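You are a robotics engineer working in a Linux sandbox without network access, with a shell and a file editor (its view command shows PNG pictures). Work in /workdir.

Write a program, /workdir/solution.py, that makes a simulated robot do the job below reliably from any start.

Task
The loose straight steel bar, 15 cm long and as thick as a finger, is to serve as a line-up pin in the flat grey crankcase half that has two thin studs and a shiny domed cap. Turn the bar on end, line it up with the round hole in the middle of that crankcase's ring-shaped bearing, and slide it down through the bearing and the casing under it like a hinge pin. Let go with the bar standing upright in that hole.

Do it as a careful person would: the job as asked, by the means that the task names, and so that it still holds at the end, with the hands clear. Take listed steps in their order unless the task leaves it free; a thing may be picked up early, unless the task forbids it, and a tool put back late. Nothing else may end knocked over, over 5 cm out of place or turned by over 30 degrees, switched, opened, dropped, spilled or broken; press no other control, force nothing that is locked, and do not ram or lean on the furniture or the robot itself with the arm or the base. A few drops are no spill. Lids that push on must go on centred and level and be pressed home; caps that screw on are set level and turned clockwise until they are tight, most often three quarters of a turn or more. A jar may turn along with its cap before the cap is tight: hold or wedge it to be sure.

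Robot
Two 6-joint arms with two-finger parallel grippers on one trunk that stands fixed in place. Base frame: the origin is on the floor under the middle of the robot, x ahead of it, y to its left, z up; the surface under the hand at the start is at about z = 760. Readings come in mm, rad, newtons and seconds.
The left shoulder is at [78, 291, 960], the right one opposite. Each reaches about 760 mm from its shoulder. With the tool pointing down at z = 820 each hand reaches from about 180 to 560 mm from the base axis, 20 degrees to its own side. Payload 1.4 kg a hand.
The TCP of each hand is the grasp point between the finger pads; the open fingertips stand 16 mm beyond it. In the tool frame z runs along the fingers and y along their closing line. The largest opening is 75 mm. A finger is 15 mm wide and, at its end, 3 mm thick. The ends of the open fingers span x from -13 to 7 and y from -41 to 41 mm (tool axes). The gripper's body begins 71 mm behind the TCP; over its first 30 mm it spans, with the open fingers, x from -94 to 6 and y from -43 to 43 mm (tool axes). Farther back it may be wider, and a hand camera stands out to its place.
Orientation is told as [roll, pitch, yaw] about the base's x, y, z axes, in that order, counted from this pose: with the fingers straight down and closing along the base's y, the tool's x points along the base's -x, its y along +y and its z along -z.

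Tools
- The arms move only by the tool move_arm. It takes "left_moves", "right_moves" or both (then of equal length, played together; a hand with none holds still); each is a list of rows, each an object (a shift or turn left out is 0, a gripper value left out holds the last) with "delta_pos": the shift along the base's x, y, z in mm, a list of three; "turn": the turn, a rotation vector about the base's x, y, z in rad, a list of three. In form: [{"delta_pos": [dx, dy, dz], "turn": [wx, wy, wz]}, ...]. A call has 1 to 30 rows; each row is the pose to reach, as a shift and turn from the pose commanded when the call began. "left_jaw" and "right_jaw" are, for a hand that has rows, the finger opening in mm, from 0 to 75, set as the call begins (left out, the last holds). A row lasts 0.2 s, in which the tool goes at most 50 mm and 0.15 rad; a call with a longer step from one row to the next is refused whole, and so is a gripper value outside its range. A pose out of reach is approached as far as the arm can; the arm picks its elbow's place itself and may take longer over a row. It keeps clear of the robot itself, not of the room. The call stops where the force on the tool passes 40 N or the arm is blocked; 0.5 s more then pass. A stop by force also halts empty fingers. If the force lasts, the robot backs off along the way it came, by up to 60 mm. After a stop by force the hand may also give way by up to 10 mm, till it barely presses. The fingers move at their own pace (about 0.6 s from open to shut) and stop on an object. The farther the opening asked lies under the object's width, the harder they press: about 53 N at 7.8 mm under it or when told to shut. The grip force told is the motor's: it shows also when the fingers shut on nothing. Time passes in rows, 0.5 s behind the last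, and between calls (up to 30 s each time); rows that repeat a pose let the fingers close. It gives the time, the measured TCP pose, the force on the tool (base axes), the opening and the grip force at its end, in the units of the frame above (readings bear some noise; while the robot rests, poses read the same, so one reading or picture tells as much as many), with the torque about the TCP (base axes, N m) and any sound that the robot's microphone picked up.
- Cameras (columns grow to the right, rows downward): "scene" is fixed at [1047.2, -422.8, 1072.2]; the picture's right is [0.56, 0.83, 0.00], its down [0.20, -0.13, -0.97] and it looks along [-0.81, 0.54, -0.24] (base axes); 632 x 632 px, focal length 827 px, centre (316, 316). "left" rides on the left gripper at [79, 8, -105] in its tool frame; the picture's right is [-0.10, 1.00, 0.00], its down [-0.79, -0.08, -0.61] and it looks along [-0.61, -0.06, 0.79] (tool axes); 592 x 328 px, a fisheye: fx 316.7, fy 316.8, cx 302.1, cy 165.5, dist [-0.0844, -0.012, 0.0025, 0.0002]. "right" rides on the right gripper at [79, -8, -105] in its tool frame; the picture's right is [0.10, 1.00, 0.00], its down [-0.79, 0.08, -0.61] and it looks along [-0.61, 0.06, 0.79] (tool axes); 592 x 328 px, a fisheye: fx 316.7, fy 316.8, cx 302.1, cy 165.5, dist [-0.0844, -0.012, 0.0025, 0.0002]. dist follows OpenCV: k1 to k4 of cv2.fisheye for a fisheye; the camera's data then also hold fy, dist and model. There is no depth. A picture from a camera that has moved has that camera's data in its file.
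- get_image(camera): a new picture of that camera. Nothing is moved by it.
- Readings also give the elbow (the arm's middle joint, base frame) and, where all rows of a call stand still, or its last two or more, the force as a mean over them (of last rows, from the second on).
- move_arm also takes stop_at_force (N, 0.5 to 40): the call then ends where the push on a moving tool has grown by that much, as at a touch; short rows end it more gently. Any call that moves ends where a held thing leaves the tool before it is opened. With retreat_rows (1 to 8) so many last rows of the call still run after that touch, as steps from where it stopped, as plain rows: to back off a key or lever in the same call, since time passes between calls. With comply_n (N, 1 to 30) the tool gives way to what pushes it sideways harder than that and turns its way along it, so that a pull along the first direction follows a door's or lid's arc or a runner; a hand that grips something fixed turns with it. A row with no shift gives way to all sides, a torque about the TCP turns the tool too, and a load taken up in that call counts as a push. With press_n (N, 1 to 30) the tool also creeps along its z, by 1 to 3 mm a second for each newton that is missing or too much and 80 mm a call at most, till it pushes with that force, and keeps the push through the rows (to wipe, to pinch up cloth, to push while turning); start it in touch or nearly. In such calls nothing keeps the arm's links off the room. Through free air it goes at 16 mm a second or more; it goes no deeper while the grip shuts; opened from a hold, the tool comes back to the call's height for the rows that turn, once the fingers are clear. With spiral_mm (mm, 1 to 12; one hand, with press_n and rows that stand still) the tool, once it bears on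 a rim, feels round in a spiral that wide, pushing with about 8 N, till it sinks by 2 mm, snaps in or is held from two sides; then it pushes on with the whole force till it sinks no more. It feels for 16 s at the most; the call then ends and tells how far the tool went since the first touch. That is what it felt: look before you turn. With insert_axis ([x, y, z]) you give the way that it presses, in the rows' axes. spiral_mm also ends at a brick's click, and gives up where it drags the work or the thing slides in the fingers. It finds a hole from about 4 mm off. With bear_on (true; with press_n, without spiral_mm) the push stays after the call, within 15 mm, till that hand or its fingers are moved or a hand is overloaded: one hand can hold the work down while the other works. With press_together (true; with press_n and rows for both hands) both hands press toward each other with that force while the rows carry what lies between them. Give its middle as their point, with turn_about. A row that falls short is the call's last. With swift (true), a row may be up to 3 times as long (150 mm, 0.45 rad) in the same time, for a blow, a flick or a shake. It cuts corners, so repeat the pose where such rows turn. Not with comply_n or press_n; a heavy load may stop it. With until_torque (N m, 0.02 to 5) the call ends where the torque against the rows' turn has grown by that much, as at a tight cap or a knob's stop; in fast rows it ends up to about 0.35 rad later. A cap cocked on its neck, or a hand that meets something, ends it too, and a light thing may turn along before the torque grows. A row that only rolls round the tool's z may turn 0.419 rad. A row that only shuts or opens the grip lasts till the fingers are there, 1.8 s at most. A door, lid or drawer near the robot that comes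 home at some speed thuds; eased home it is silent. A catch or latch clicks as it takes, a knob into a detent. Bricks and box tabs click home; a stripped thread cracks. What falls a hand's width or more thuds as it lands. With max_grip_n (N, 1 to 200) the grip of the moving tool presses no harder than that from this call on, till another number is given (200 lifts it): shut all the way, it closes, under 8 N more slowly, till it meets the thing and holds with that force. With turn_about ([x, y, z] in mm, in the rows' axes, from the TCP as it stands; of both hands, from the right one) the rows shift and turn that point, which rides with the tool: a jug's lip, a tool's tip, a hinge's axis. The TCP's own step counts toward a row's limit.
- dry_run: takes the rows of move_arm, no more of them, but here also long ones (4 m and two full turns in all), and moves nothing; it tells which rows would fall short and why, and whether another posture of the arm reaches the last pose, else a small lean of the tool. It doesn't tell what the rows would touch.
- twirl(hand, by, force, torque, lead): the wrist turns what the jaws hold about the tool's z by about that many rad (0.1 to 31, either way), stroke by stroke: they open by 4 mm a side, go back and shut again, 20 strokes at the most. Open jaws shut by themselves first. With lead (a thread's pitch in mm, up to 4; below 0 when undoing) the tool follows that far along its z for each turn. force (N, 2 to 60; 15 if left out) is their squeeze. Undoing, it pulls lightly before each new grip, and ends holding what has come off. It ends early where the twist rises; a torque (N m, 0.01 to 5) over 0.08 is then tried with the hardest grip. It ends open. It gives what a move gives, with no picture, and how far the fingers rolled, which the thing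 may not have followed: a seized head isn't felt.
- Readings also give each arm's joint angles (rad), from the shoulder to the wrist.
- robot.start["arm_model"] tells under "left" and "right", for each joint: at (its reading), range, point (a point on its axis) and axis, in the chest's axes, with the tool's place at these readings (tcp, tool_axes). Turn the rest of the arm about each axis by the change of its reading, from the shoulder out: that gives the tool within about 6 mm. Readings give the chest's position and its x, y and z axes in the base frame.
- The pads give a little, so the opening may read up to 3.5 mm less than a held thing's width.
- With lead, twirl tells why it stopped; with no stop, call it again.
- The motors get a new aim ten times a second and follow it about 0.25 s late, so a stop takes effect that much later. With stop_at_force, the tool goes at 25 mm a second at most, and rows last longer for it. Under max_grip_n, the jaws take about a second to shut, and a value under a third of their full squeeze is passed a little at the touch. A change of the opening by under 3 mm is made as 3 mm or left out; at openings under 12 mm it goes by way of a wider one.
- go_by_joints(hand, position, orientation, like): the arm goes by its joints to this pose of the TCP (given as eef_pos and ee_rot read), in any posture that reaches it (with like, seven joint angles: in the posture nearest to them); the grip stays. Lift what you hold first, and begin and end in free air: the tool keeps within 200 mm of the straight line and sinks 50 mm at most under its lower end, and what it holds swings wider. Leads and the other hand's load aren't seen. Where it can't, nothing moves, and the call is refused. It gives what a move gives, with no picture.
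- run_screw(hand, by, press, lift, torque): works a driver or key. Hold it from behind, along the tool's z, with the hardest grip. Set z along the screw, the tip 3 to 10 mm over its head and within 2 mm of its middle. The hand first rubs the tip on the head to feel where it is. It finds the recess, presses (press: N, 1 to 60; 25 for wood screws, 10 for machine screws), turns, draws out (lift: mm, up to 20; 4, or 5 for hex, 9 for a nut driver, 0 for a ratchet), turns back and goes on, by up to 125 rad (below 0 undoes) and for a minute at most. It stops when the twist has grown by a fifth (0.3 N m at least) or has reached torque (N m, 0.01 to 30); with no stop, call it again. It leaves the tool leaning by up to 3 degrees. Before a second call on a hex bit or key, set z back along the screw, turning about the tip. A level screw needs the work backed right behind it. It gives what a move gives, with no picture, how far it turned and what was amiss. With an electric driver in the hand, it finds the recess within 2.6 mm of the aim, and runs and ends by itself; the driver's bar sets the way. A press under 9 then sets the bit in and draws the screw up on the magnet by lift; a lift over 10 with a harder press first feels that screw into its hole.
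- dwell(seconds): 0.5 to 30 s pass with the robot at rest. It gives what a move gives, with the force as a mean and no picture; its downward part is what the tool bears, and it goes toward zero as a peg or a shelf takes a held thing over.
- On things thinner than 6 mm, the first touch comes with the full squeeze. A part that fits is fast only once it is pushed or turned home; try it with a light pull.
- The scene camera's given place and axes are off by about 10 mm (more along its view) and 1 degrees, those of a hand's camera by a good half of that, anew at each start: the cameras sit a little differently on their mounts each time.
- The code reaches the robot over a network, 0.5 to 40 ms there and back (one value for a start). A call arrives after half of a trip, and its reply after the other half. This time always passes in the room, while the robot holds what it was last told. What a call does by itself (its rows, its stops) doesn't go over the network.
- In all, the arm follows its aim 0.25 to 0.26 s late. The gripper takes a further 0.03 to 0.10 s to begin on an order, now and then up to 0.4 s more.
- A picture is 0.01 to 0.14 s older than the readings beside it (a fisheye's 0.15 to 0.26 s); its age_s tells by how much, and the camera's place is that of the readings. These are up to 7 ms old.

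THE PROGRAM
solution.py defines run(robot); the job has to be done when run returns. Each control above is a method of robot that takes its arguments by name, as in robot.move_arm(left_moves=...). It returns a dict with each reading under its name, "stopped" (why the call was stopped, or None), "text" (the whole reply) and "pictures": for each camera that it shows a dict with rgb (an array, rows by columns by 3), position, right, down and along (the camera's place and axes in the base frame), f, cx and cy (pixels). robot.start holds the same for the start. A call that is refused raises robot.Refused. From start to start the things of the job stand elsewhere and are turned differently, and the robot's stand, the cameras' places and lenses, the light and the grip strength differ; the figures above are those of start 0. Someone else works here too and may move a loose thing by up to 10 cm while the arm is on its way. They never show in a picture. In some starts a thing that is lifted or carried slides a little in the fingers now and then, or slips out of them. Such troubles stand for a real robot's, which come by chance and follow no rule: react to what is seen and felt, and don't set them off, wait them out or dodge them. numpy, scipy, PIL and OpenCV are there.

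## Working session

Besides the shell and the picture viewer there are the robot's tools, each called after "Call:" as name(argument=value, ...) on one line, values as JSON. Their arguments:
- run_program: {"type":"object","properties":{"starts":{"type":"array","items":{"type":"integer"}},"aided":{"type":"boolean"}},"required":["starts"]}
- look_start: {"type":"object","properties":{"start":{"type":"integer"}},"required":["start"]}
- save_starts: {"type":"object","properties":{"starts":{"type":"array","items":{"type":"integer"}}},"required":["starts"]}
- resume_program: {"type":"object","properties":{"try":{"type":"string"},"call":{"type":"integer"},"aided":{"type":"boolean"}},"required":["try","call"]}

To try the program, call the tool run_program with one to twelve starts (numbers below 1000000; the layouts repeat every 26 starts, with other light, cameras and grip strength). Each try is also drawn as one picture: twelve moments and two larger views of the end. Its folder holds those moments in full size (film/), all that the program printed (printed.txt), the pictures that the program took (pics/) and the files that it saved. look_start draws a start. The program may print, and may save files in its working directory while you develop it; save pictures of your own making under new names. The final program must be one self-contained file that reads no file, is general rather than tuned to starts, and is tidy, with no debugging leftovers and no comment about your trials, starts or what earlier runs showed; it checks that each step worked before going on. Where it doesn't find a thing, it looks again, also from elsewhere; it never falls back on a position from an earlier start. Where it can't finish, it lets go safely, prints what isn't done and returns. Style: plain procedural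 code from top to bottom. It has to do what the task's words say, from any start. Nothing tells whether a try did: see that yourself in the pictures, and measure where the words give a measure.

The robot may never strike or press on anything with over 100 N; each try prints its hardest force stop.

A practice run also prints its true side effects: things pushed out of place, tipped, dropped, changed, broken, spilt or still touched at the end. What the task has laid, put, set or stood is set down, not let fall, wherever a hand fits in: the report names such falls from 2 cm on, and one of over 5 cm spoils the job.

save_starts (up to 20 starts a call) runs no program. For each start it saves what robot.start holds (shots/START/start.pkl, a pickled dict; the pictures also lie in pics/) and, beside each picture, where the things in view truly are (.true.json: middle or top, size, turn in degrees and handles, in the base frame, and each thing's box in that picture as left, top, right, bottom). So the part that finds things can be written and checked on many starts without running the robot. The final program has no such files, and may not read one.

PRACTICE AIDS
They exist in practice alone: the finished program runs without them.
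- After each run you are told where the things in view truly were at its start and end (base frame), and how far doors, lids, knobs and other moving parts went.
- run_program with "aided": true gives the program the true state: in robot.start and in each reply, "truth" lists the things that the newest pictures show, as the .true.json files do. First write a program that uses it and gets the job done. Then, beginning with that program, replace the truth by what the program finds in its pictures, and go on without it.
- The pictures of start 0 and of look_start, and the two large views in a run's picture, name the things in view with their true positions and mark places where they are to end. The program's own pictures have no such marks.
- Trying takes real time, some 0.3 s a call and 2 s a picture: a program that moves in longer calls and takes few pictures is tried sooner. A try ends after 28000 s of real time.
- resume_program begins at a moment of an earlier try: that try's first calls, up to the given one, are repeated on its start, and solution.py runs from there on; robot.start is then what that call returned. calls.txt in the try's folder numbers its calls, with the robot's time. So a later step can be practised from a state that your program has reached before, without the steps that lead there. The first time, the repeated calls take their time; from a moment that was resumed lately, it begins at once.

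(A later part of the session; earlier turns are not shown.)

View /workdir/dev/scene0.png

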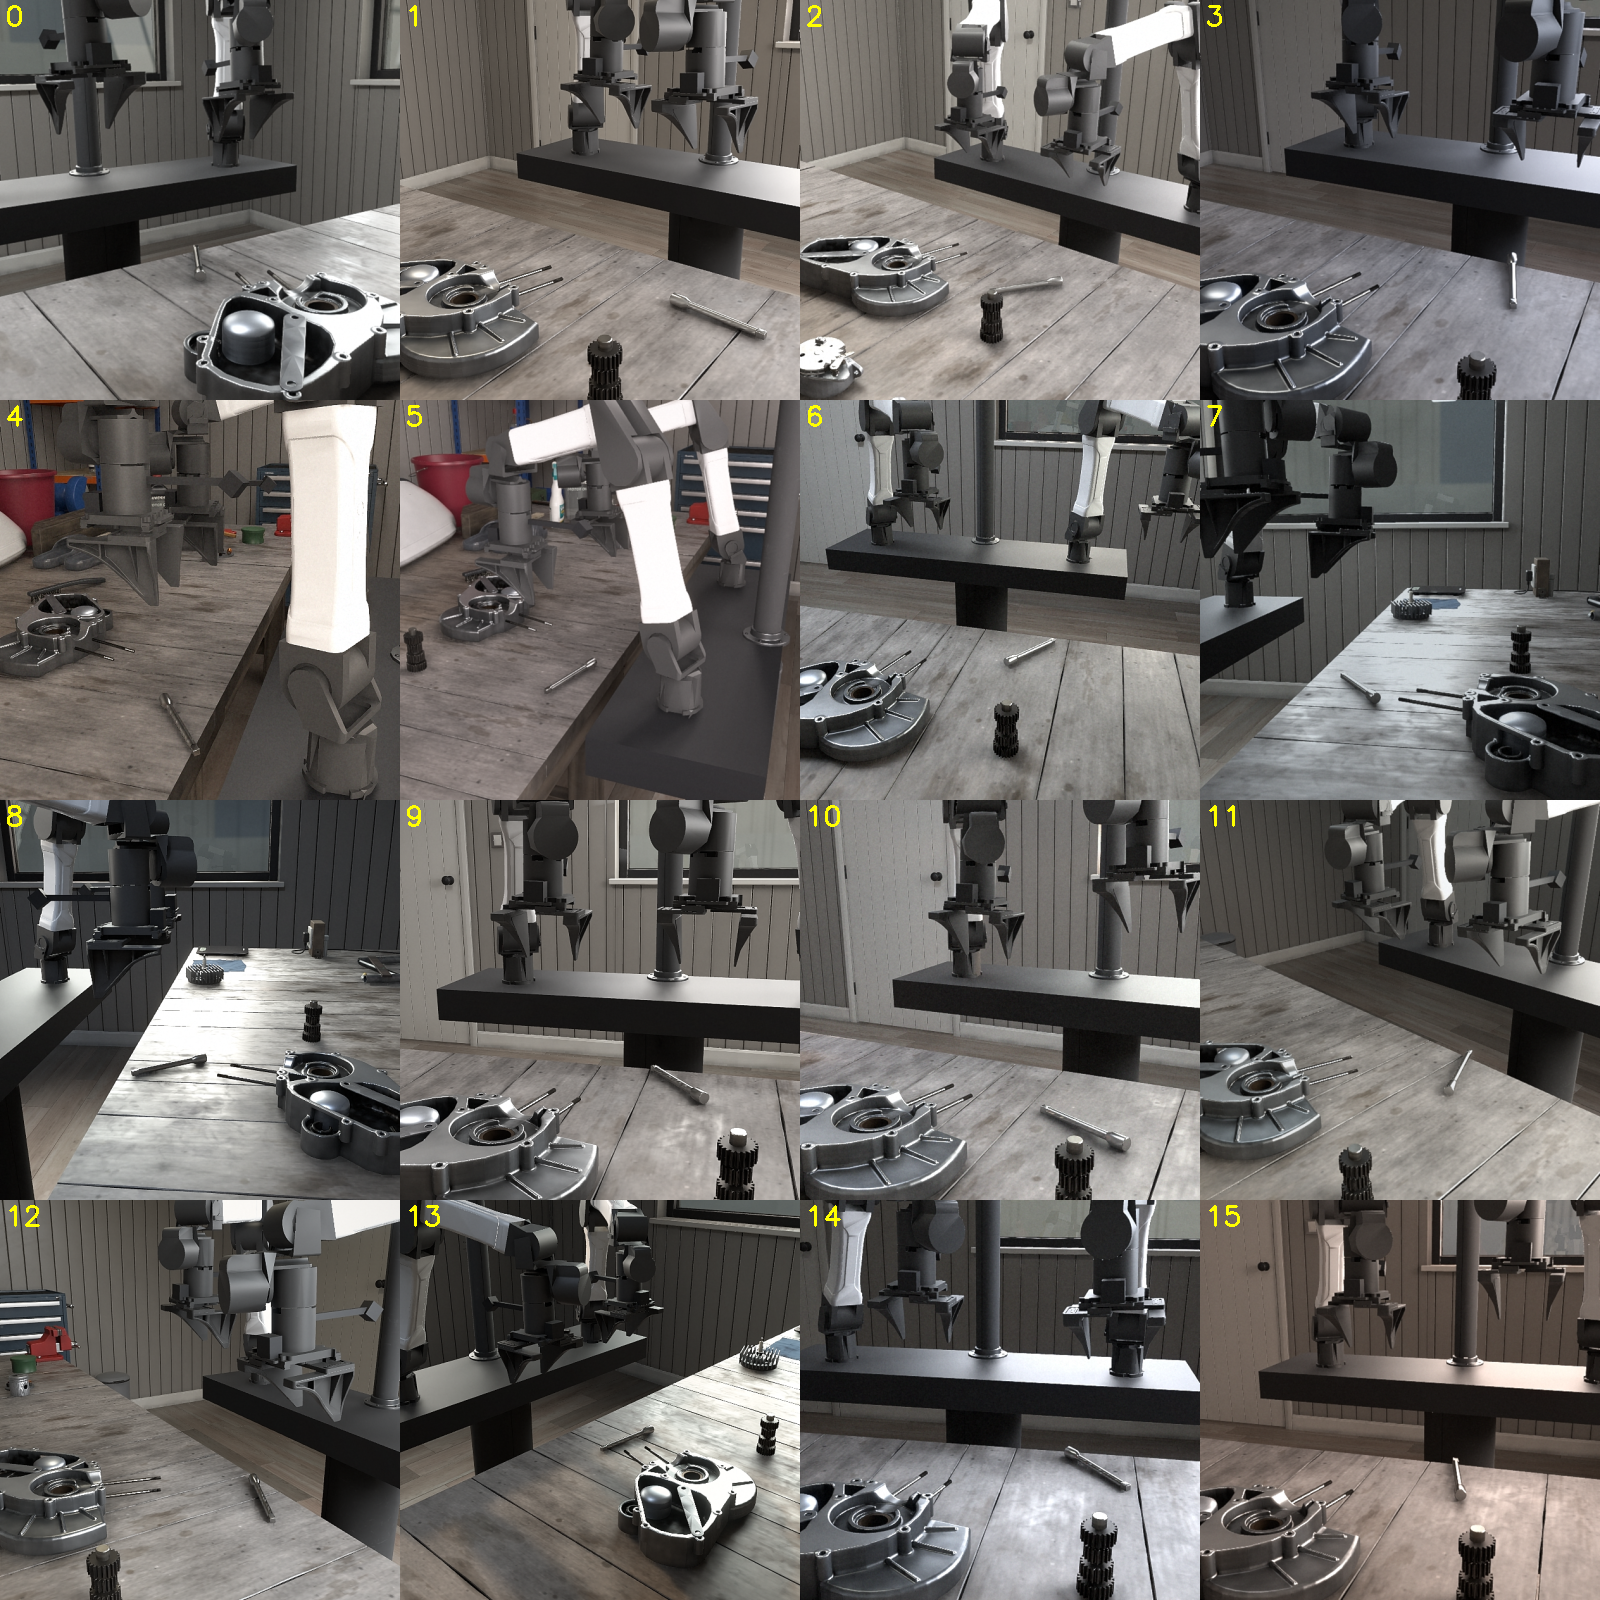

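View /workdir/dev/left0.png

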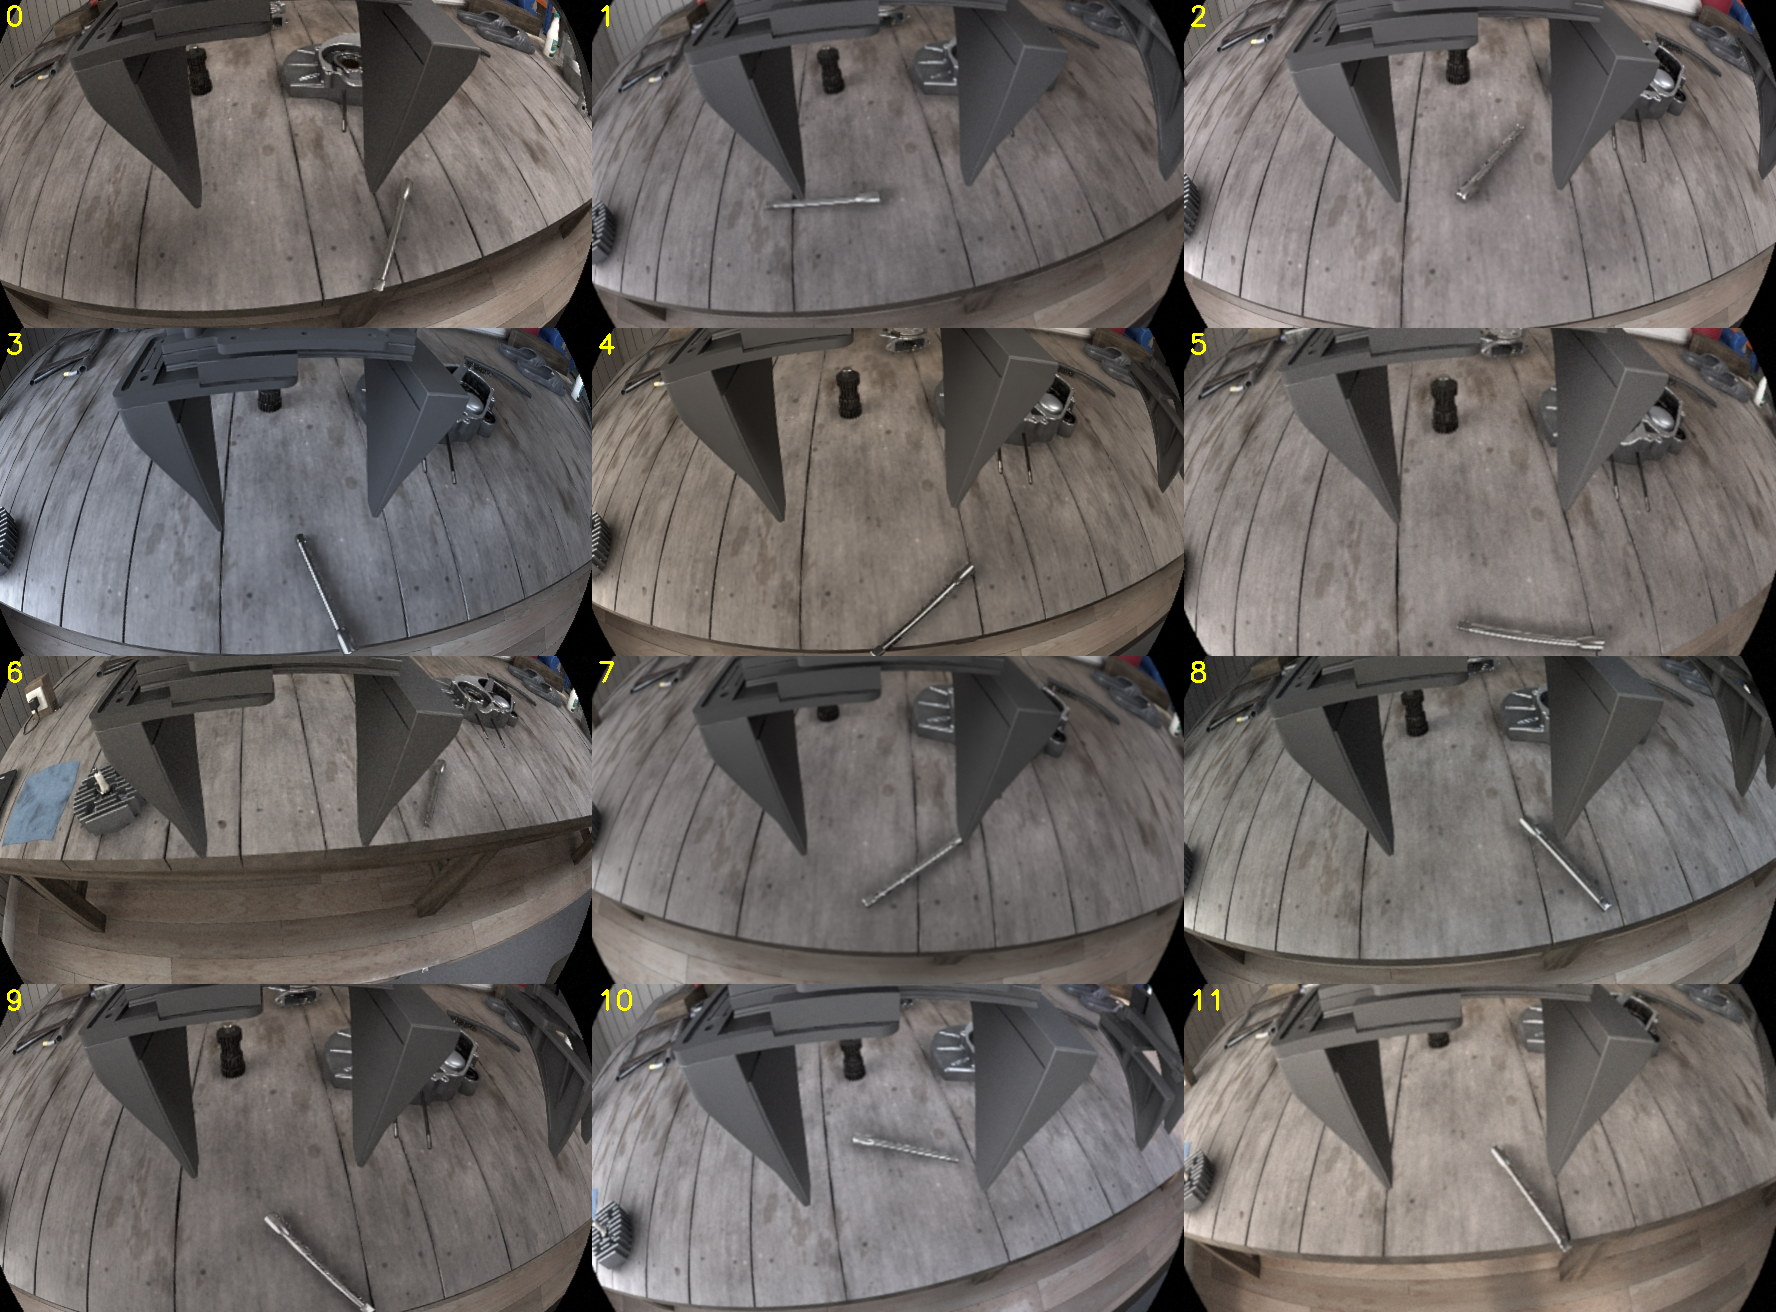

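```bash
cd /workdir; python3 - <<'E'
import pickle, numpy as np, json, cv2, glob
def proj(c,p):
    v=np.array(p)-c['position']; z=v@c['along']
    return np.array([c['cx']+c['f']*(v@c['right'])/z, c['cy']+c['f']*(v@c['down'])/z]), z
ims=[]
for s in [0,3,9,10,12,14]:
    d=pickle.load(open(f'shots/{s}/start.pkl','rb'))
    th={}
    for c in ['scene','left','right']:
        for t in json.load(open(f'shots/{s}/pics/000_{c}.true.json'))['things']:
            th[t['name'][:6]]=t
    c=d['pictures']['scene']
    p=np.array(th['stator']['top'])+[0,0,15]
    uv,z=proj(c,p)
    half=60*c['f']/z
    M=np.array([[250/half,0,250-uv[0]*250/half],[0,250/half,250-uv[1]*250/half]])
    ims.append(cv2.warpAffine(c['rgb'][:,:,::-1],M,(500,500),flags=cv2.INTER_CUBIC))
for s in [1,10,14]:
    d=pickle.load(open(f'shots/{s}/start.pkl','rb'))
    th={}
    for c in ['scene','left','right']:
        for t in json.load(open(f'shots/{s}/pics/000_{c}.true.json'))['things']:
            th[t['name'][:6]]=t
    c=d['pictures']['scene']
    uv,z=proj(c,th['extens']['centre'])
    half=90*c['f']/z
    M=np.array([[250/half,0,250-uv[0]*250/half],[0,250/half,250-uv[1]*250/half]])
    ims.append(cv2.warpAffine(c['rgb'][:,:,::-1],M,(500,500),flags=cv2.INTER_CUBIC))
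cv2.imwrite('dev/z.png',np.vstack([np.hstack(ims[r*3:r*3+3]) for r in range(3)]))
E
```

```text
(no output)
```

View /workdir/dev/z.png

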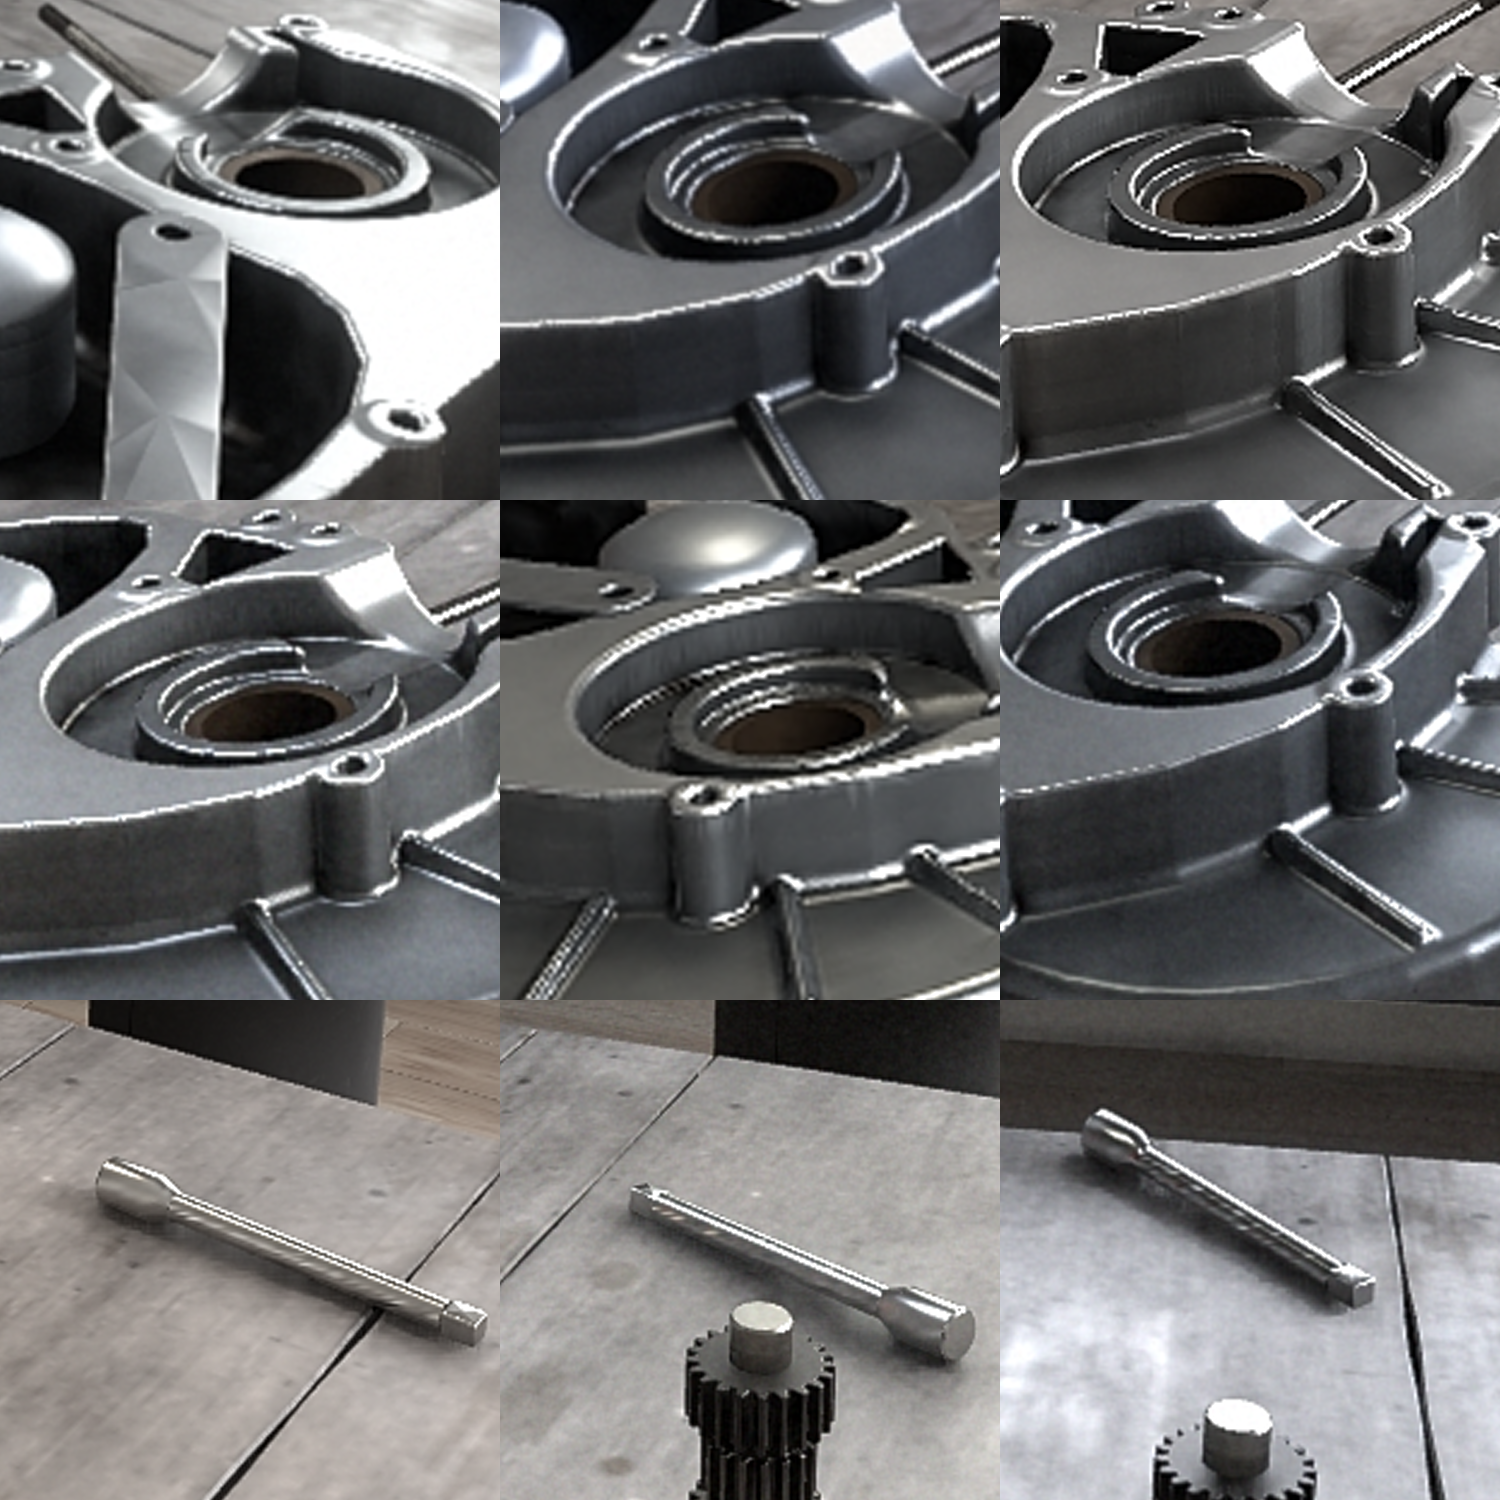

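```bash
cd /workdir; cat > dev/kin.py <<'E'
import numpy as np, pickle, json, cv2
from scipy.spatial.transform import Rotation as Rot
DOWN=np.diag([-1.,1.,-1.])
def unit(v):
    v=np.asarray(v,float); return v/np.linalg.norm(v,axis=-1,keepdims=True)
def rot_of(rpy): return Rot.from_euler('xyz',rpy).as_matrix()@DOWN
def rpy_of(R): return Rot.from_matrix(R@DOWN).as_euler('xyz')
def rv(v): return Rot.from_rotvec(v).as_matrix()
def fk(m,q,chest=np.array([0,0,960.])):
    R=np.eye(3); t=np.zeros(3)
    for a,p,d in zip(m['axis'],m['point'],np.array(q)-m['at']):
        r=rv(np.array(a)*d); p=np.array(p)
        t=t+R@(p-r@p); R=R@r
    return R@m['tcp']+t+chest, R@np.array(m['tool_axes']).T
def ik(hand,p,R):
    s=1 if hand=='left' else -1
    W=np.array(p)-166.3*R[:,2]-44.5*R[:,0]-[60,300*s,960]
    h=np.arctan2(W[1],W[0]); e=np.array([np.cos(h),np.sin(h),0]); n=np.array([-e[1],e[0],0])
    z=R[:,2]
    pitch=np.arctan2(z@e,z[2])%(2*np.pi)
    yaw=np.arcsin(np.clip(z@n,-1,1))
    u=np.sin(pitch)*e+np.cos(pitch)*np.array([0,0,1.])
    x0=np.cross(n,u)
    roll=np.arctan2(np.cross(x0,R[:,0])@z,x0@R[:,0])
    a=W@e-20-74.1*np.sin(pitch); b=W[2]-74.1*np.cos(pitch)
    d=np.hypot(a,b)
    c=(d*d-264**2-252.3**2)/(2*264*252.3)
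    bend=np.arccos(np.clip(c,-1,1))
    q2=np.arctan2(a,b)-np.arctan2(252.3*np.sin(bend),264+252.3*np.cos(bend))
    q4=bend+0.2402
    return np.array([-s*h,q2,0,q4,pitch-q2-q4,np.pi/2-s*yaw,-s*roll]),d
def load(s):
    d=pickle.load(open(f'/workdir/shots/{s}/start.pkl','rb'))
    th={}
    for c in ['scene','left','right']:
        for t in json.load(open(f'/workdir/shots/{s}/pics/000_{c}.true.json'))['things']:
            th[t['name'].split()[0]]=t
    return d,th
def project(c,P):
    v=(np.asarray(P,float)-c['position'])@np.array([c['right'],c['down'],c['along']]).T
    r=np.hypot(v[...,0],v[...,1])+1e-9
    if 'dist' in c:
        t=np.arctan2(r,v[...,2]); k=c['dist']
        s=t*(1+k[0]*t**2+k[1]*t**4+k[2]*t**6+k[3]*t**8)/r
    else: s=1/v[...,2]
    return np.stack([c['cx']+c['f']*s*v[...,0],c['cy']+c.get('fy',c['f'])*s*v[...,1]],-1)
E
cd dev; python3 - <<'E'
from kin import *
np.set_printoptions(precision=3,suppress=True)
d,th=load(0)
rng=np.random.default_rng(0)
for hand in ['left','right']:
    m=d['arm_model'][hand]
    for i in range(4):
        q=np.array(m['at'])+rng.uniform(-.6,.6,7)*[1,1,0,1,1,1,1]
        p,R=fk(m,q)
        print(hand,q,ik(hand,p,R)[0]-q)
    print(rot_of(d[hand+'_ee_rot']), np.array(m['tool_axes']).T)
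    c=d['pictures'][hand]; R=rot_of(d[hand+'_ee_rot'])
    print(R.T@(c['position']-d[hand+'_eef_pos']), R.T@np.array([c['right'],c['down'],c['along']]).T)
for s in range(1,5):
    d,th=load(s); hand='left'
    c=d['pictures'][hand]; R=rot_of(d[hand+'_ee_rot'])
    print(R.T@(c['position']-d[hand+'_eef_pos']), (R.T@np.array([c['right'],c['down'],c['along']]).T).ravel(), c['cx'],c['cy'],c['dist'])
E
```

```text
left [ 0.65  -0.095  0.     1.097  1.671  2.066  0.614] [-0.001  0.002  0.    -0.004  0.001 -0.989 -0.001]
left [ 0.761  0.234  0.     2.056  0.698  1.999 -0.074] [ 0.     0.001  0.    -0.002  0.001 -0.857  0.   ]
left [ 0.761 -0.208  0.     1.726  1.055  1.478 -0.08 ] [ 0.     0.002  0.    -0.003  0.001  0.186  0.   ]
left [0.035 0.386 0.    1.815 1.155 2.167 1.063] [-0.001  0.     0.    -0.002  0.001 -1.193 -0.001]
[[-1.     0.    -0.01 ]
 [-0.     1.     0.005]
 [ 0.01   0.005 -1.   ]] [[-1.    -0.    -0.01 ]
 [-0.     1.     0.005]
 [ 0.01   0.005 -1.   ]]
[  79.751    8.423 -104.667] [[-0.099 -0.787 -0.609]
 [ 0.995 -0.078 -0.061]
 [ 0.001 -0.612  0.791]]
right [0.72  0.381 0.    1.374 0.998 1.83  0.525] [-0.001  0.001  0.    -0.003  0.002 -0.518 -0.   ]
right [0.27  0.183 0.    2.028 1.265 1.65  0.281] [-0.     0.002  0.    -0.002  0.    -0.159 -0.   ]
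right [ 0.611  0.006  0.     1.975  1.108  1.712 -0.004] [ 0.     0.002  0.    -0.002  0.001 -0.282  0.   ]
right [0.897 0.545 0.    1.959 0.906 1.368 0.075] [-0.     0.001  0.    -0.002  0.001  0.406  0.   ]
[[-1.    -0.001 -0.004]
 [-0.001  1.     0.005]
 [ 0.004  0.005 -1.   ]] [[-1.    -0.003 -0.004]
 [-0.003  1.     0.005]
 [ 0.004  0.005 -1.   ]]
[  81.025   -8.901 -103.723] [[ 0.097 -0.787 -0.609]
 [ 0.995  0.077  0.059]
 [ 0.    -0.612  0.791]]
[  79.485    8.163 -104.619] [-0.097 -0.787 -0.609  0.995 -0.077 -0.059 -0.    -0.612  0.791] 302.1 165.5 [-0.084 -0.012  0.003  0.   ]
[  79.438    8.418 -104.431] [-0.097 -0.786 -0.61   0.995 -0.077 -0.059 -0.001 -0.613  0.79 ] 302.1 165.5 [-0.084 -0.012  0.003  0.   ]
[  79.91     8.503 -104.631] [-0.095 -0.787 -0.609  0.995 -0.074 -0.06   0.003 -0.612  0.791] 302.1 165.5 [-0.084 -0.012  0.003  0.   ]
[  79.719    8.158 -104.66 ] [-0.098 -0.786 -0.61   0.995 -0.079 -0.058 -0.002 -0.613  0.79 ] 302.1 165.5 [-0.084 -0.012  0.003  0.   ]
```

```bash
cd /workdir/dev; sed -i 's|np.pi/2-s\*yaw|np.pi/2+s*yaw|' kin.py; python3 - <<'E'
from kin import *
np.set_printoptions(precision=2,suppress=True,linewidth=150)
d,th=load(0)
rng=np.random.default_rng(0)
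def camloc(hand):
    c=d['pictures'][hand]; R=rot_of(d[hand+'_ee_rot'])
    return R.T@(c['position']-d[hand+'_eef_pos']), R.T@np.array([c['right'],c['down'],c['along']]).T, c
for hand,hole in [('right',[607,-57,795]),('right',[707,-107,795]),('left',[707,-107,795]),('left',[607,-57,795])]:
  m=d['arm_model'][hand]; rg=np.array(m['range']); t,Rc,c=camloc(hand); hole=np.array(hole,float)
  out=[]
  s=1 if hand=='left' else -1
  h=np.arctan2(hole[1]-300*s,hole[0]-60)
  for i in range(12000):
    q=np.array([-s*h+rng.uniform(-.4,.4),rng.uniform(.6,1.7),0,rng.uniform(.55,1.6),rng.uniform(-.5,1.45),rng.uniform(.6,2.5),rng.uniform(-2,2)])
    p,R=fk(m,q)
    if p[2]<860: continue
    C=p+R@t; v=hole-C; A=R@Rc
    cc=dict(c,position=C,right=A[:,0],down=A[:,1],along=A[:,2])
    uv=project(cc,hole)
    if not (60<uv[0]<530 and 30<uv[1]<140): continue
    if uv[1]>95 and not 240<uv[0]<360: continue
    out.append((np.degrees(np.arccos(-v[2]/np.linalg.norm(v))),np.linalg.norm(v),q,p,rpy_of(R),uv))
  out.sort(key=lambda o:o[0])
  print(hand,hole)
  for o in out[:4]: print('  ',round(o[0]),round(o[1]),*o[2:])
E
```

```text
right [607. -57. 795.]
   7 253 [0.21 1.   0.   0.72 1.11 1.25 1.92] [604.19 -92.85 922.56] [ 0.2   0.4  -1.62] [269.09  80.83]
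   9 202 [ 0.7   1.18  0.    0.67  0.71  2.04 -1.6 ] [613.17  20.   880.54] [-0.63  0.4   2.03] [457.87  82.89]
   9 260 [ 0.65  1.01  0.    0.69  0.78  1.59 -1.92] [606.2   59.21 946.89] [-0.62  0.22  2.49] [524.25  85.52]
   10 382 [0.2  0.77 0.   0.65 0.84 1.36 1.63] [ 646.17 -102.12 1098.36] [ 0.87  0.18 -1.25] [84.97 53.15]
right [ 707. -107.  795.]
   15 321 [ 0.54  1.01  0.    0.6   0.82  1.91 -1.81] [657.9  -53.61 993.64] [-0.68  0.41  2.08] [420.28  79.23]
   17 255 [0.06 0.98 0.   0.88 0.41 1.37 1.78] [ 727.32 -186.26  957.6 ] [ 0.86  0.29 -1.49] [120.62  37.21]
   19 447 [ 0.56  0.63  0.    0.81  0.67  1.73 -1.62] [ 612.16  -34.34 1148.8 ] [-1.03  0.12  2.02] [519.84  39.72]
   19 310 [ 0.27  0.71  0.    1.07  0.46  1.03 -1.86] [ 662.52  -83.54 1031.57] [-1.01 -0.08  2.44] [514.72  37.72]
left [ 707. -107.  795.]
   24 574 [ 0.73  0.61  0.    0.59  0.7   1.58 -1.83] [ 540.26  -75.07 1257.34] [ 1.24  0.25 -2.39] [71.04 90.45]
   25 531 [ 0.5   0.63  0.    0.59  0.81  1.08 -1.86] [ 570.97  -28.29 1221.46] [ 1.18  0.06 -2.64] [81.61 41.98]
   27 199 [ 0.7   1.29  0.    0.61  0.29  1.55 -1.9 ] [ 641.88 -142.62  884.  ] [ 0.93  0.26 -2.48] [168.17  39.82]
   28 335 [0.58 0.97 0.   0.75 0.24 1.87 1.84] [ 668.46  -85.76 1049.81] [-1.19  0.14  1.37] [522.16  85.4 ]
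left [607. -57. 795.]
   9 213 [ 0.75  0.97  0.    1.    0.23  1.56 -1.67] [ 589.03 -135.75  930.66] [ 0.94  0.08 -2.39] [74.52 67.2 ]
   13 343 [0.49 0.93 0.   0.56 0.86 1.57 1.96] [ 619.48  -40.32 1038.81] [-0.75  0.27  1.37] [466.95  88.5 ]
   14 210 [ 0.72  1.17  0.    0.58  0.59  1.65 -1.55] [ 612.53 -108.31  917.06] [ 0.81  0.04 -2.21] [119.57  80.82]
   15 325 [0.35 0.76 0.   1.08 0.36 1.3  1.86] [ 633.57   -1.21 1025.51] [-0.92  0.39  1.17] [495.53  87.28]
```

```bash
cd /workdir; cat > dev/base.py <<'E'
import numpy as np, pickle, time
from scipy.spatial.transform import Rotation as Rot
np.set_printoptions(precision=3,suppress=True,linewidth=170)
DOWN=np.diag([-1.,1.,-1.])
def unit(v):
    v=np.asarray(v,float); return v/np.linalg.norm(v,axis=-1,keepdims=True)
def rot_of(rpy): return Rot.from_euler('xyz',rpy).as_matrix()@DOWN
def rpy_of(R): return Rot.from_matrix(R@DOWN).as_euler('xyz')
def rv(v): return Rot.from_rotvec(v).as_matrix()
def vr(R): return Rot.from_matrix(R).as_rotvec()
def fk(m,q,chest=np.array([0,0,960.])):
    R=np.eye(3); t=np.zeros(3)
    for a,p,d in zip(m['axis'],m['point'],np.array(q)-m['at']):
        r=rv(np.array(a)*d); p=np.array(p)
        t=t+R@(p-r@p); R=R@r
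    return R@m['tcp']+t+chest, R@np.array(m['tool_axes']).T
def ik(hand,p,R):
    s=1 if hand=='left' else -1
    W=np.array(p)-166.3*R[:,2]-44.5*R[:,0]-[60,300*s,960]
    h=np.arctan2(W[1],W[0]); e=np.array([np.cos(h),np.sin(h),0]); n=np.array([-e[1],e[0],0])
    z=R[:,2]
    pitch=np.arctan2(z@e,z[2])%(2*np.pi)
    yaw=np.arcsin(np.clip(z@n,-1,1))
    u=np.sin(pitch)*e+np.cos(pitch)*np.array([0,0,1.])
    x0=np.cross(n,u)
    roll=np.arctan2(np.cross(x0,R[:,0])@z,x0@R[:,0])
    a=W@e-20-74.1*np.sin(pitch); b=W[2]-74.1*np.cos(pitch)
    d=np.hypot(a,b)
    c=(d*d-264**2-252.3**2)/(2*264*252.3)
    bend=np.arccos(np.clip(c,-1,1))
    q2=np.arctan2(a,b)-np.arctan2(252.3*np.sin(bend),264+252.3*np.cos(bend))
    q4=bend+0.2402
    return np.array([-s*h,q2,0,q4,pitch-q2-q4,np.pi/2+s*yaw,-s*roll]),d
class W: pass
def setup(robot):
    w=W(); w.r=robot; w.last=robot.start; w.n=0
    w.model=robot.start.get('arm_model')
    w.cmd={h:(np.array(robot.start[h+'_eef_pos']),rot_of(robot.start[h+'_ee_rot'])) for h in('left','right')}
    return w
def pose(w,h): return np.array(w.last[h+'_eef_pos']),rot_of(w.last[h+'_ee_rot'])
def play(w,h,path,**kw):
    for i in range(0,len(path),30):
        p0,R0=w.cmd[h]
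        rows=[{'delta_pos':(p-p0).tolist(),'turn':vr(R@R0.T).tolist()} for p,R in path[i:i+30]]
        w.last=w.r.move_arm(**{h+'_moves':rows},**kw)
        w.cmd[h]=path[i:i+30][-1]
    p,R=pose(w,h)
    print(h,'t',w.last['t'],'stop',w.last['stopped'],'p',p,'err',p-w.cmd[h][0],np.degrees(vr(R@w.cmd[h][1].T)),'F',w.last[h+'_ft_force'],'T',w.last[h+'_wrist_torque'],'w',w.last[h+'_width'],w.last[h+'_gripper_force'],'q',w.last[h+'_joint angles'],list(w.last.get('pictures',{})))
    return w.last
def line(w,h,p,R=None,step=35,ang=.11,hold=1,**kw):
    p0,R0=w.cmd[h]; p=np.array(p,float); R=R0 if R is None else R; v=vr(R@R0.T)
    n=int(max(1,np.ceil(np.linalg.norm(p-p0)/step),np.ceil(np.linalg.norm(v)/ang)))
    path=[(p0+(p-p0)*k/n,rv(v*k/n)@R0) for k in range(1,n+1)]
    return play(w,h,path+path[-1:]*hold,**kw)
def shot(w,cam,tag=''):
    r=w.r.get_image(camera=cam); w.n+=1
    pickle.dump({'reply':r,'last':{k:v for k,v in w.last.items() if k!='pictures'},'cam':cam},open(f'shot_{w.n:02d}_{cam}{tag}.pkl','wb'))
    return r
E
cat dev/base.py > solution.py; cat >> solution.py <<'E'
def run(robot):
    w=setup(robot)
    print(robot.start.get('truth'))
    m=w.model['right']
    line(w,'right',[450,-150,1000])
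    r=shot(w,'right'); print(r.keys(), r['text'])
    for q in ([0.42,0.8,0,0.9,0.9,1.57,0],[0.3,0.9,0,0.8,1.0,1.4,1.0],[0.21,1.,0,0.72,1.11,1.25,1.92],[0.21,1.,0,0.72,0.9,1.25,1.92],[0.2,0.77,0,0.65,0.84,1.36,1.63]):
        p,R=fk(m,q)
        r=line(w,'right',p,R)
        shot(w,'right')
    print(r['text']); print(r.keys())
    shot(w,'scene')
    line(w,'right',[400,-200,1000],DOWN)
E
```

```text
(no output)
```

Call:
run_program(starts=[4], aided=true)

```text
start 4: the program ran to its end; ended at 16 s after 14 calls; force stops 0; side effects: none; picture: runs/004_start4/film.png
truly, at the start (base frame, mm): extension bar middle [287.0, 124.0, 769.0], turned 128.0 degrees; stator seat on the outer side of the flywheel side top [607.0, -57.0, 777.0], turned -90.0 degrees; domed hub cap middle [602.0, -162.0, 798.0], turned -90.0 degrees; flywheel side crankcase middle [580.0, -100.0, 789.0], turned -90.0 degrees; steel strap middle [677.0, -169.0, 819.0], turned -45.0 degrees; gear cluster middle [630.0, 200.0, 805.0], turned -90.0 degrees
truly, at the end (base frame, mm): extension bar middle [287.0, 124.0, 769.0], turned 128.0 degrees; stator seat on the outer side of the flywheel side top [607.0, -57.0, 777.0], turned -90.0 degrees; domed hub cap middle [602.0, -162.0, 798.0], turned -90.0 degrees; flywheel side crankcase middle [580.0, -100.0, 789.0], turned -90.0 degrees; steel strap middle [677.0, -169.0, 819.0], turned -45.0 degrees; gear cluster middle [630.0, 200.0, 805.0], turned -90.0 degrees
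truly, parts that move: selector wheel turns from -36 (shut) to 36 (open) degrees: 0 at the start, 0 to 0 on the way, 0 at the end; roller lever turns from 0 (shut) to 18 (open) degrees: 0.1 at the start, 0.1 to 0.1 on the way, 0.1 at the end; lever roller turns from 0 (shut) to 360 (open) degrees: 0.1 at the start, 0.1 to 0.1 on the way, 0.1 at the end
588, 0.0, 1.009, 1.531, 1.566, 0.377] []
dict_keys(['stopped', 'text', 'taken', 'truth', 'pictures']) taken
right t 3.5 stop None p [512.4 -75.7 935.2] err [-46.305   1.413  -7.937] [ 0.425 -0.22  -0.681] F [-1.1, -0.1, 0.0] T [0.01, 0.03, -0.03] w 75.0 0.0 q [0.464, 0.585, 0.0, 1.293, 0.716, 1.595, 0.051] []
right t 6.5 stop None p [525.3 -69.  927.6] err [-45.74    5.095  -4.771] [-0.244 -0.93   0.526] F [0.4, 0.6, 1.8] T [-0.07, 0.0, -0.01] w 75.0 0.1 q [0.342, 0.658, 0.0, 1.241, 0.782, 1.422, 1.026] []
right t 9.2 stop None p [557.8 -86.1 916.7] err [-45.203   4.392  -5.077] [-0.401 -1.03   0.387] F [-10.7, -1.8, -0.9] T [-0.03, -0.12, -0.03] w 75.0 0.0 q [0.241, 0.738, 0.0, 1.213, 0.857, 1.269, 1.941] []
right t 10.4 stop None p [596.1 -78.7 936.8] err [-46.683   3.309  -6.425] [-0.304 -0.372 -0.029] F [-1.4, 0.1, -1.2] T [-0.02, 0.02, -0.05] w 75.0 0.0 q [0.239, 0.738, 0.0, 1.218, 0.651, 1.271, 1.943] []
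right t 12.2 stop None p [ 601.6  -96.1 1081.1] err [-44.917   5.639 -21.811] [ 0.132  1.5   -0.209] F [2.1, 0.8, 0.4] T [0.05, 0.08, 0.02] w 75.0 0.1 q [0.23, 0.506, 0.0, 1.161, 0.613, 1.382, 1.658] []
t: 12.2
left_eef_pos: [281.5, 177.9, 997.7]
left_ee_rot: [-0.009, 0.004, 0.0]
left_ft_force: [0.4, 0.2, 0.0]
left_wrist_torque: [0.0, 0.01, 0.02]
left_width: 75.0
left_gripper_force: 0.0
left_joint angles: [0.426, 0.077, 0.0, 1.676, 1.388, 1.562, 0.426]
left_elbow: [97.1, 282.8, 1223.0]
right_eef_pos: [601.6, -96.1, 1081.1]
right_ee_rot: [0.862, 0.19, -1.253]
right_ft_force: [2.1, 0.8, 0.4]
right_wrist_torque: [0.05, 0.08, 0.02]
right_width: 75.0
right_gripper_force: 0.1
right_joint angles: [0.23, 0.506, 0.0, 1.161, 0.613, 1.382, 1.658]
right_elbow: [204.0, -266.0, 1191.0]
right joints allow a turn about the tool's z of: [0.349, -3.665]
chest position: [-0.2, -0.2, 960.0]
chest axes: [[1.0, 0.0, 0.0], [0.0, 1.0, 0.0], [0.0, 0.0, 1.0]]
dict_keys(['stopped', 'text', 't', 'left_eef_pos', 'left_ee_rot', 'left_ft_force', 'left_wrist_torque', 'left_width', 'left_gripper_force', 'left_joint angles', 'left_elbow', 'right_eef_pos', 'right_ee_rot', 'right_ft_force', 'right_wrist_torque', 'right_width', 'right_gripper_force', 'right_joint angles', 'right_elbow', "right joints allow a turn about the tool's z of", 'chest position', 'chest axes', 'truth', 'pictures'])
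right t 15.9 stop None p [ 357.3 -196.5  988.5] err [-42.7   3.5 -11.5] [ 0.401 -0.116 -0.401] F [4.7, 0.4, 2.0] T [0.04, -0.03, -0.01] w 75.0 0.0 q [0.291, 0.325, 0.0, 1.412, 1.401, 1.566, 0.297] []
```

```bash
cd /workdir; ls -R runs/004_start4 | head -80; head -c 3500 runs/004_start4/printed.txt; cat runs/004_start4/calls.txt | cut -c1-300
```

```text
runs/004_start4:
calls.txt
film
film.png
pics
printed.txt
shot_01_right.pkl
shot_02_right.pkl
shot_03_right.pkl
shot_04_right.pkl
shot_05_right.pkl
shot_06_right.pkl
shot_07_scene.pkl
solution.py

runs/004_start4/film:
00_0s.png
01_0s.png
02_6s.png
03_6s.png
04_6s.png
05_12s.png
06_12s.png
07_12s.png
08_12s.png
09_12s.png
10_16s.png
11_16s.png

runs/004_start4/pics:
000_left.json
000_left.png
000_right.json
000_right.png
000_scene.json
000_scene.png
002_right.json
002_right.png
004_right.json
004_right.png
007_right.json
007_right.png
009_right.json
009_right.png
011_right.json
011_right.png
014_right.json
014_right.png
015_scene.json
015_scene.png
[{'name': 'extension bar', 'centre': [287.0, 124.0, 769.0], 'size': [150.0, 18.0, 19.0], 'yaw': 128.0, 'tilt': 3, 'foot_top_z': [759.0, 779.0]}, {'name': 'stator seat on the outer side of the flywheel side', 'top': [607.0, -57.0, 777.0], 'size': [98.0, 98.0], 'yaw': -90.0}, {'name': 'domed hub cap', 'centre': [602.0, -162.0, 798.0], 'size': [56.0, 56.0, 41.0], 'yaw': -90.0, 'tilt': 0, 'foot_top_z': [778.0, 819.0]}, {'name': 'flywheel side crankcase', 'centre': [580.0, -100.0, 789.0], 'size': [312.0, 293.0, 58.0], 'yaw': -90.0, 'tilt': 0, 'foot_top_z': [760.0, 818.0]}, {'name': 'steel strap', 'centre': [677.0, -169.0, 819.0], 'size': [144.0, 23.0, 2.0], 'yaw': -45.0, 'tilt': 0, 'foot_top_z': [818.0, 820.0]}, {'name': 'gear cluster', 'centre': [630.0, 200.0, 805.0], 'size': [40.0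, 39.0, 90.0], 'yaw': -90.0, 'tilt': 0, 'foot_top_z': [760.0, 850.0]}]
right t 1.4 stop None p [ 403.2 -146.8  992.2] err [-46.8   3.2  -7.8] [ 0.    -0.63  -0.229] F [-7.2, -1.5, -3.7] T [-0.01, -0.03, -0.05] w 75.0 0.1 q [0.375, 0.588, 0.0, 1.009, 1.531, 1.566, 0.377] []
dict_keys(['stopped', 'text', 'taken', 'truth', 'pictures']) taken
right t 3.5 stop None p [512.4 -75.7 935.2] err [-46.305   1.413  -7.937] [ 0.425 -0.22  -0.681] F [-1.1, -0.1, 0.0] T [0.01, 0.03, -0.03] w 75.0 0.0 q [0.464, 0.585, 0.0, 1.293, 0.716, 1.595, 0.051] []
right t 6.5 stop None p [525.3 -69.  927.6] err [-45.74    5.095  -4.771] [-0.244 -0.93   0.526] F [0.4, 0.6, 1.8] T [-0.07, 0.0, -0.01] w 75.0 0.1 q [0.342, 0.658, 0.0, 1.241, 0.782, 1.422, 1.026] []
right t 9.2 stop None p [557.8 -86.1 916.7] err [-45.203   4.392  -5.077] [-0.401 -1.03   0.387] F [-10.7, -1.8, -0.9] T [-0.03, -0.12, -0.03] w 75.0 0.0 q [0.241, 0.738, 0.0, 1.213, 0.857, 1.269, 1.941] []
right t 10.4 stop None p [596.1 -78.7 936.8] err [-46.683   3.309  -6.425] [-0.304 -0.372 -0.029] F [-1.4, 0.1, -1.2] T [-0.02, 0.02, -0.05] w 75.0 0.0 q [0.239, 0.738, 0.0, 1.218, 0.651, 1.271, 1.943] []
right t 12.2 stop None p [ 601.6  -96.1 1081.1] err [-44.917   5.639 -21.811] [ 0.132  1.5   -0.209] F [2.1, 0.8, 0.4] T [0.05, 0.08, 0.02] w 75.0 0.1 q [0.23, 0.506, 0.0, 1.161, 0.613, 1.382, 1.658] []
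t: 12.2
left_eef_pos: [281.5, 177.9, 997.7]
left_ee_rot: [-0.009, 0.004, 0.0]
left_ft_force: [0.4, 0.2, 0.0]
left_wrist_torque: [0.0, 0.01, 0.02]
left_width: 75.0
left_gripper_force: 0.0
left_joint angles: [0.426, 0.077, 0.0, 1.676, 1.388, 1.562, 0.426]
left_elbow: [97.1, 282.8, 1223.0]
right_eef_pos: [601.6, -96.1, 1081.1]
right_ee_rot: [0.862, 0.19, -1.253]
right_ft_force: [2.1, 0.8, 0.4]
right_wrist_torque: [0.05, 0.08, 0.02]
right_width: 75.0
right_gripper_force: 0.1
right_joint angles: [0.23, 0.506, 0.0, 1.161, 0.613, 1.382, 1.658]
right_elbow: [204.0, -266.0, 1191.0]
right joints allow a turn about the tool's z of: [0.349, -3.665]
chest position: [-0.2, -0.2, 960.0]
chest axes: [[1.0, 0.0, 0.0], [0.0, 1.0, 0.0], [0.0, 0.0, 1.0]]
dict_keys(['stopped', 'text', 't', 'left_eef_pos', 'left_ee_rot', 'left_ft_force', 'left_wrist_torque', 'left_width', 'left_gripper_force', 'left_joint angles', 'left_elbow', 'right_eef_pos', 'right_ee_rot', 'right_ft_force', 'right_wrist_torque', 'right_width', 'right_gripper_force', 'right_joint angles', 'right_elbow', "right joints allow a turn about the tool's z of", 'chest position', 'chest axes', 'truth', 'pictures'])
right t 15.9 stop None p [ 357.3 -196.5  988.5] err [-42.7   3.5 -11.5] [ 0.401 -0.116 -0.401] F [4.7, 0.4, 2.0] T [0.04, -0.03, -0.01] w 75.0 0.0 q [0.291, 0.325, 0.0, 1.412, 1.41 1.4 s move_arm
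2 1.4 s get_image
3 3.5 s move_arm
4 3.5 s get_image
5 6.5 s move_arm
6 6.5 s get_image
7 9.2 s move_arm
8 9.3 s get_image
9 10.4 s move_arm
10 10.4 s get_image
11 12.2 s move_arm
12 12.2 s get_image
13 12.2 s get_image
14 15.9 s move_arm
```

View /workdir/runs/004_start4/film.png

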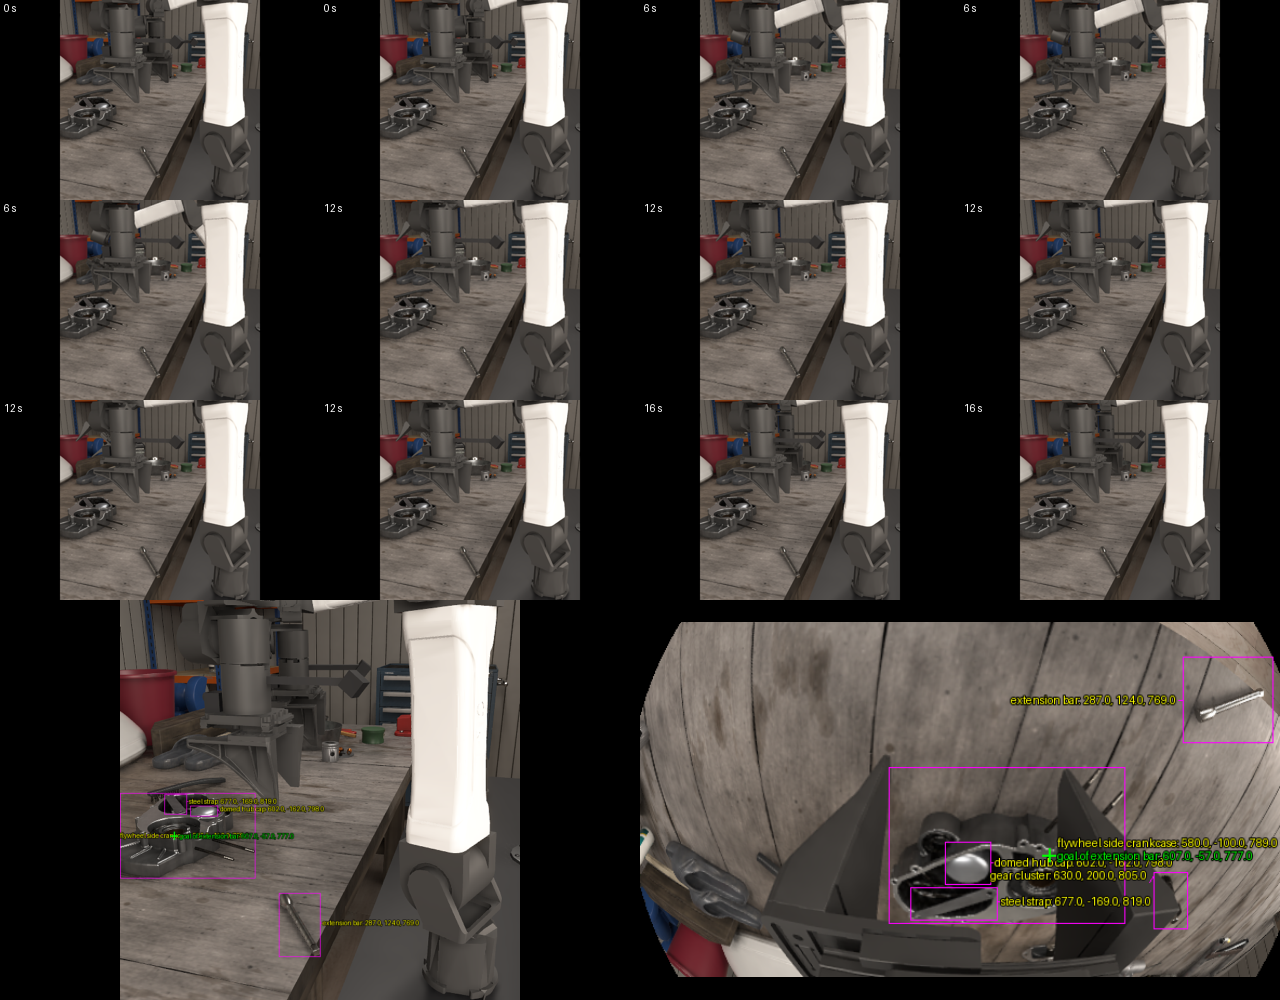

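```bash
cd /workdir; python3 - <<'E'
import cv2, numpy as np
ims=[cv2.imread(f'runs/004_start4/pics/{n:03d}_right.png') for n in (2,4,7,9,11,14)]
im=np.vstack([np.hstack(ims[r*2:r*2+2]) for r in range(3)])
cv2.imwrite('dev/z.png',cv2.resize(im,None,fx=1.5,fy=1.5,interpolation=cv2.INTER_CUBIC))
E
```

```text
(no output)
```

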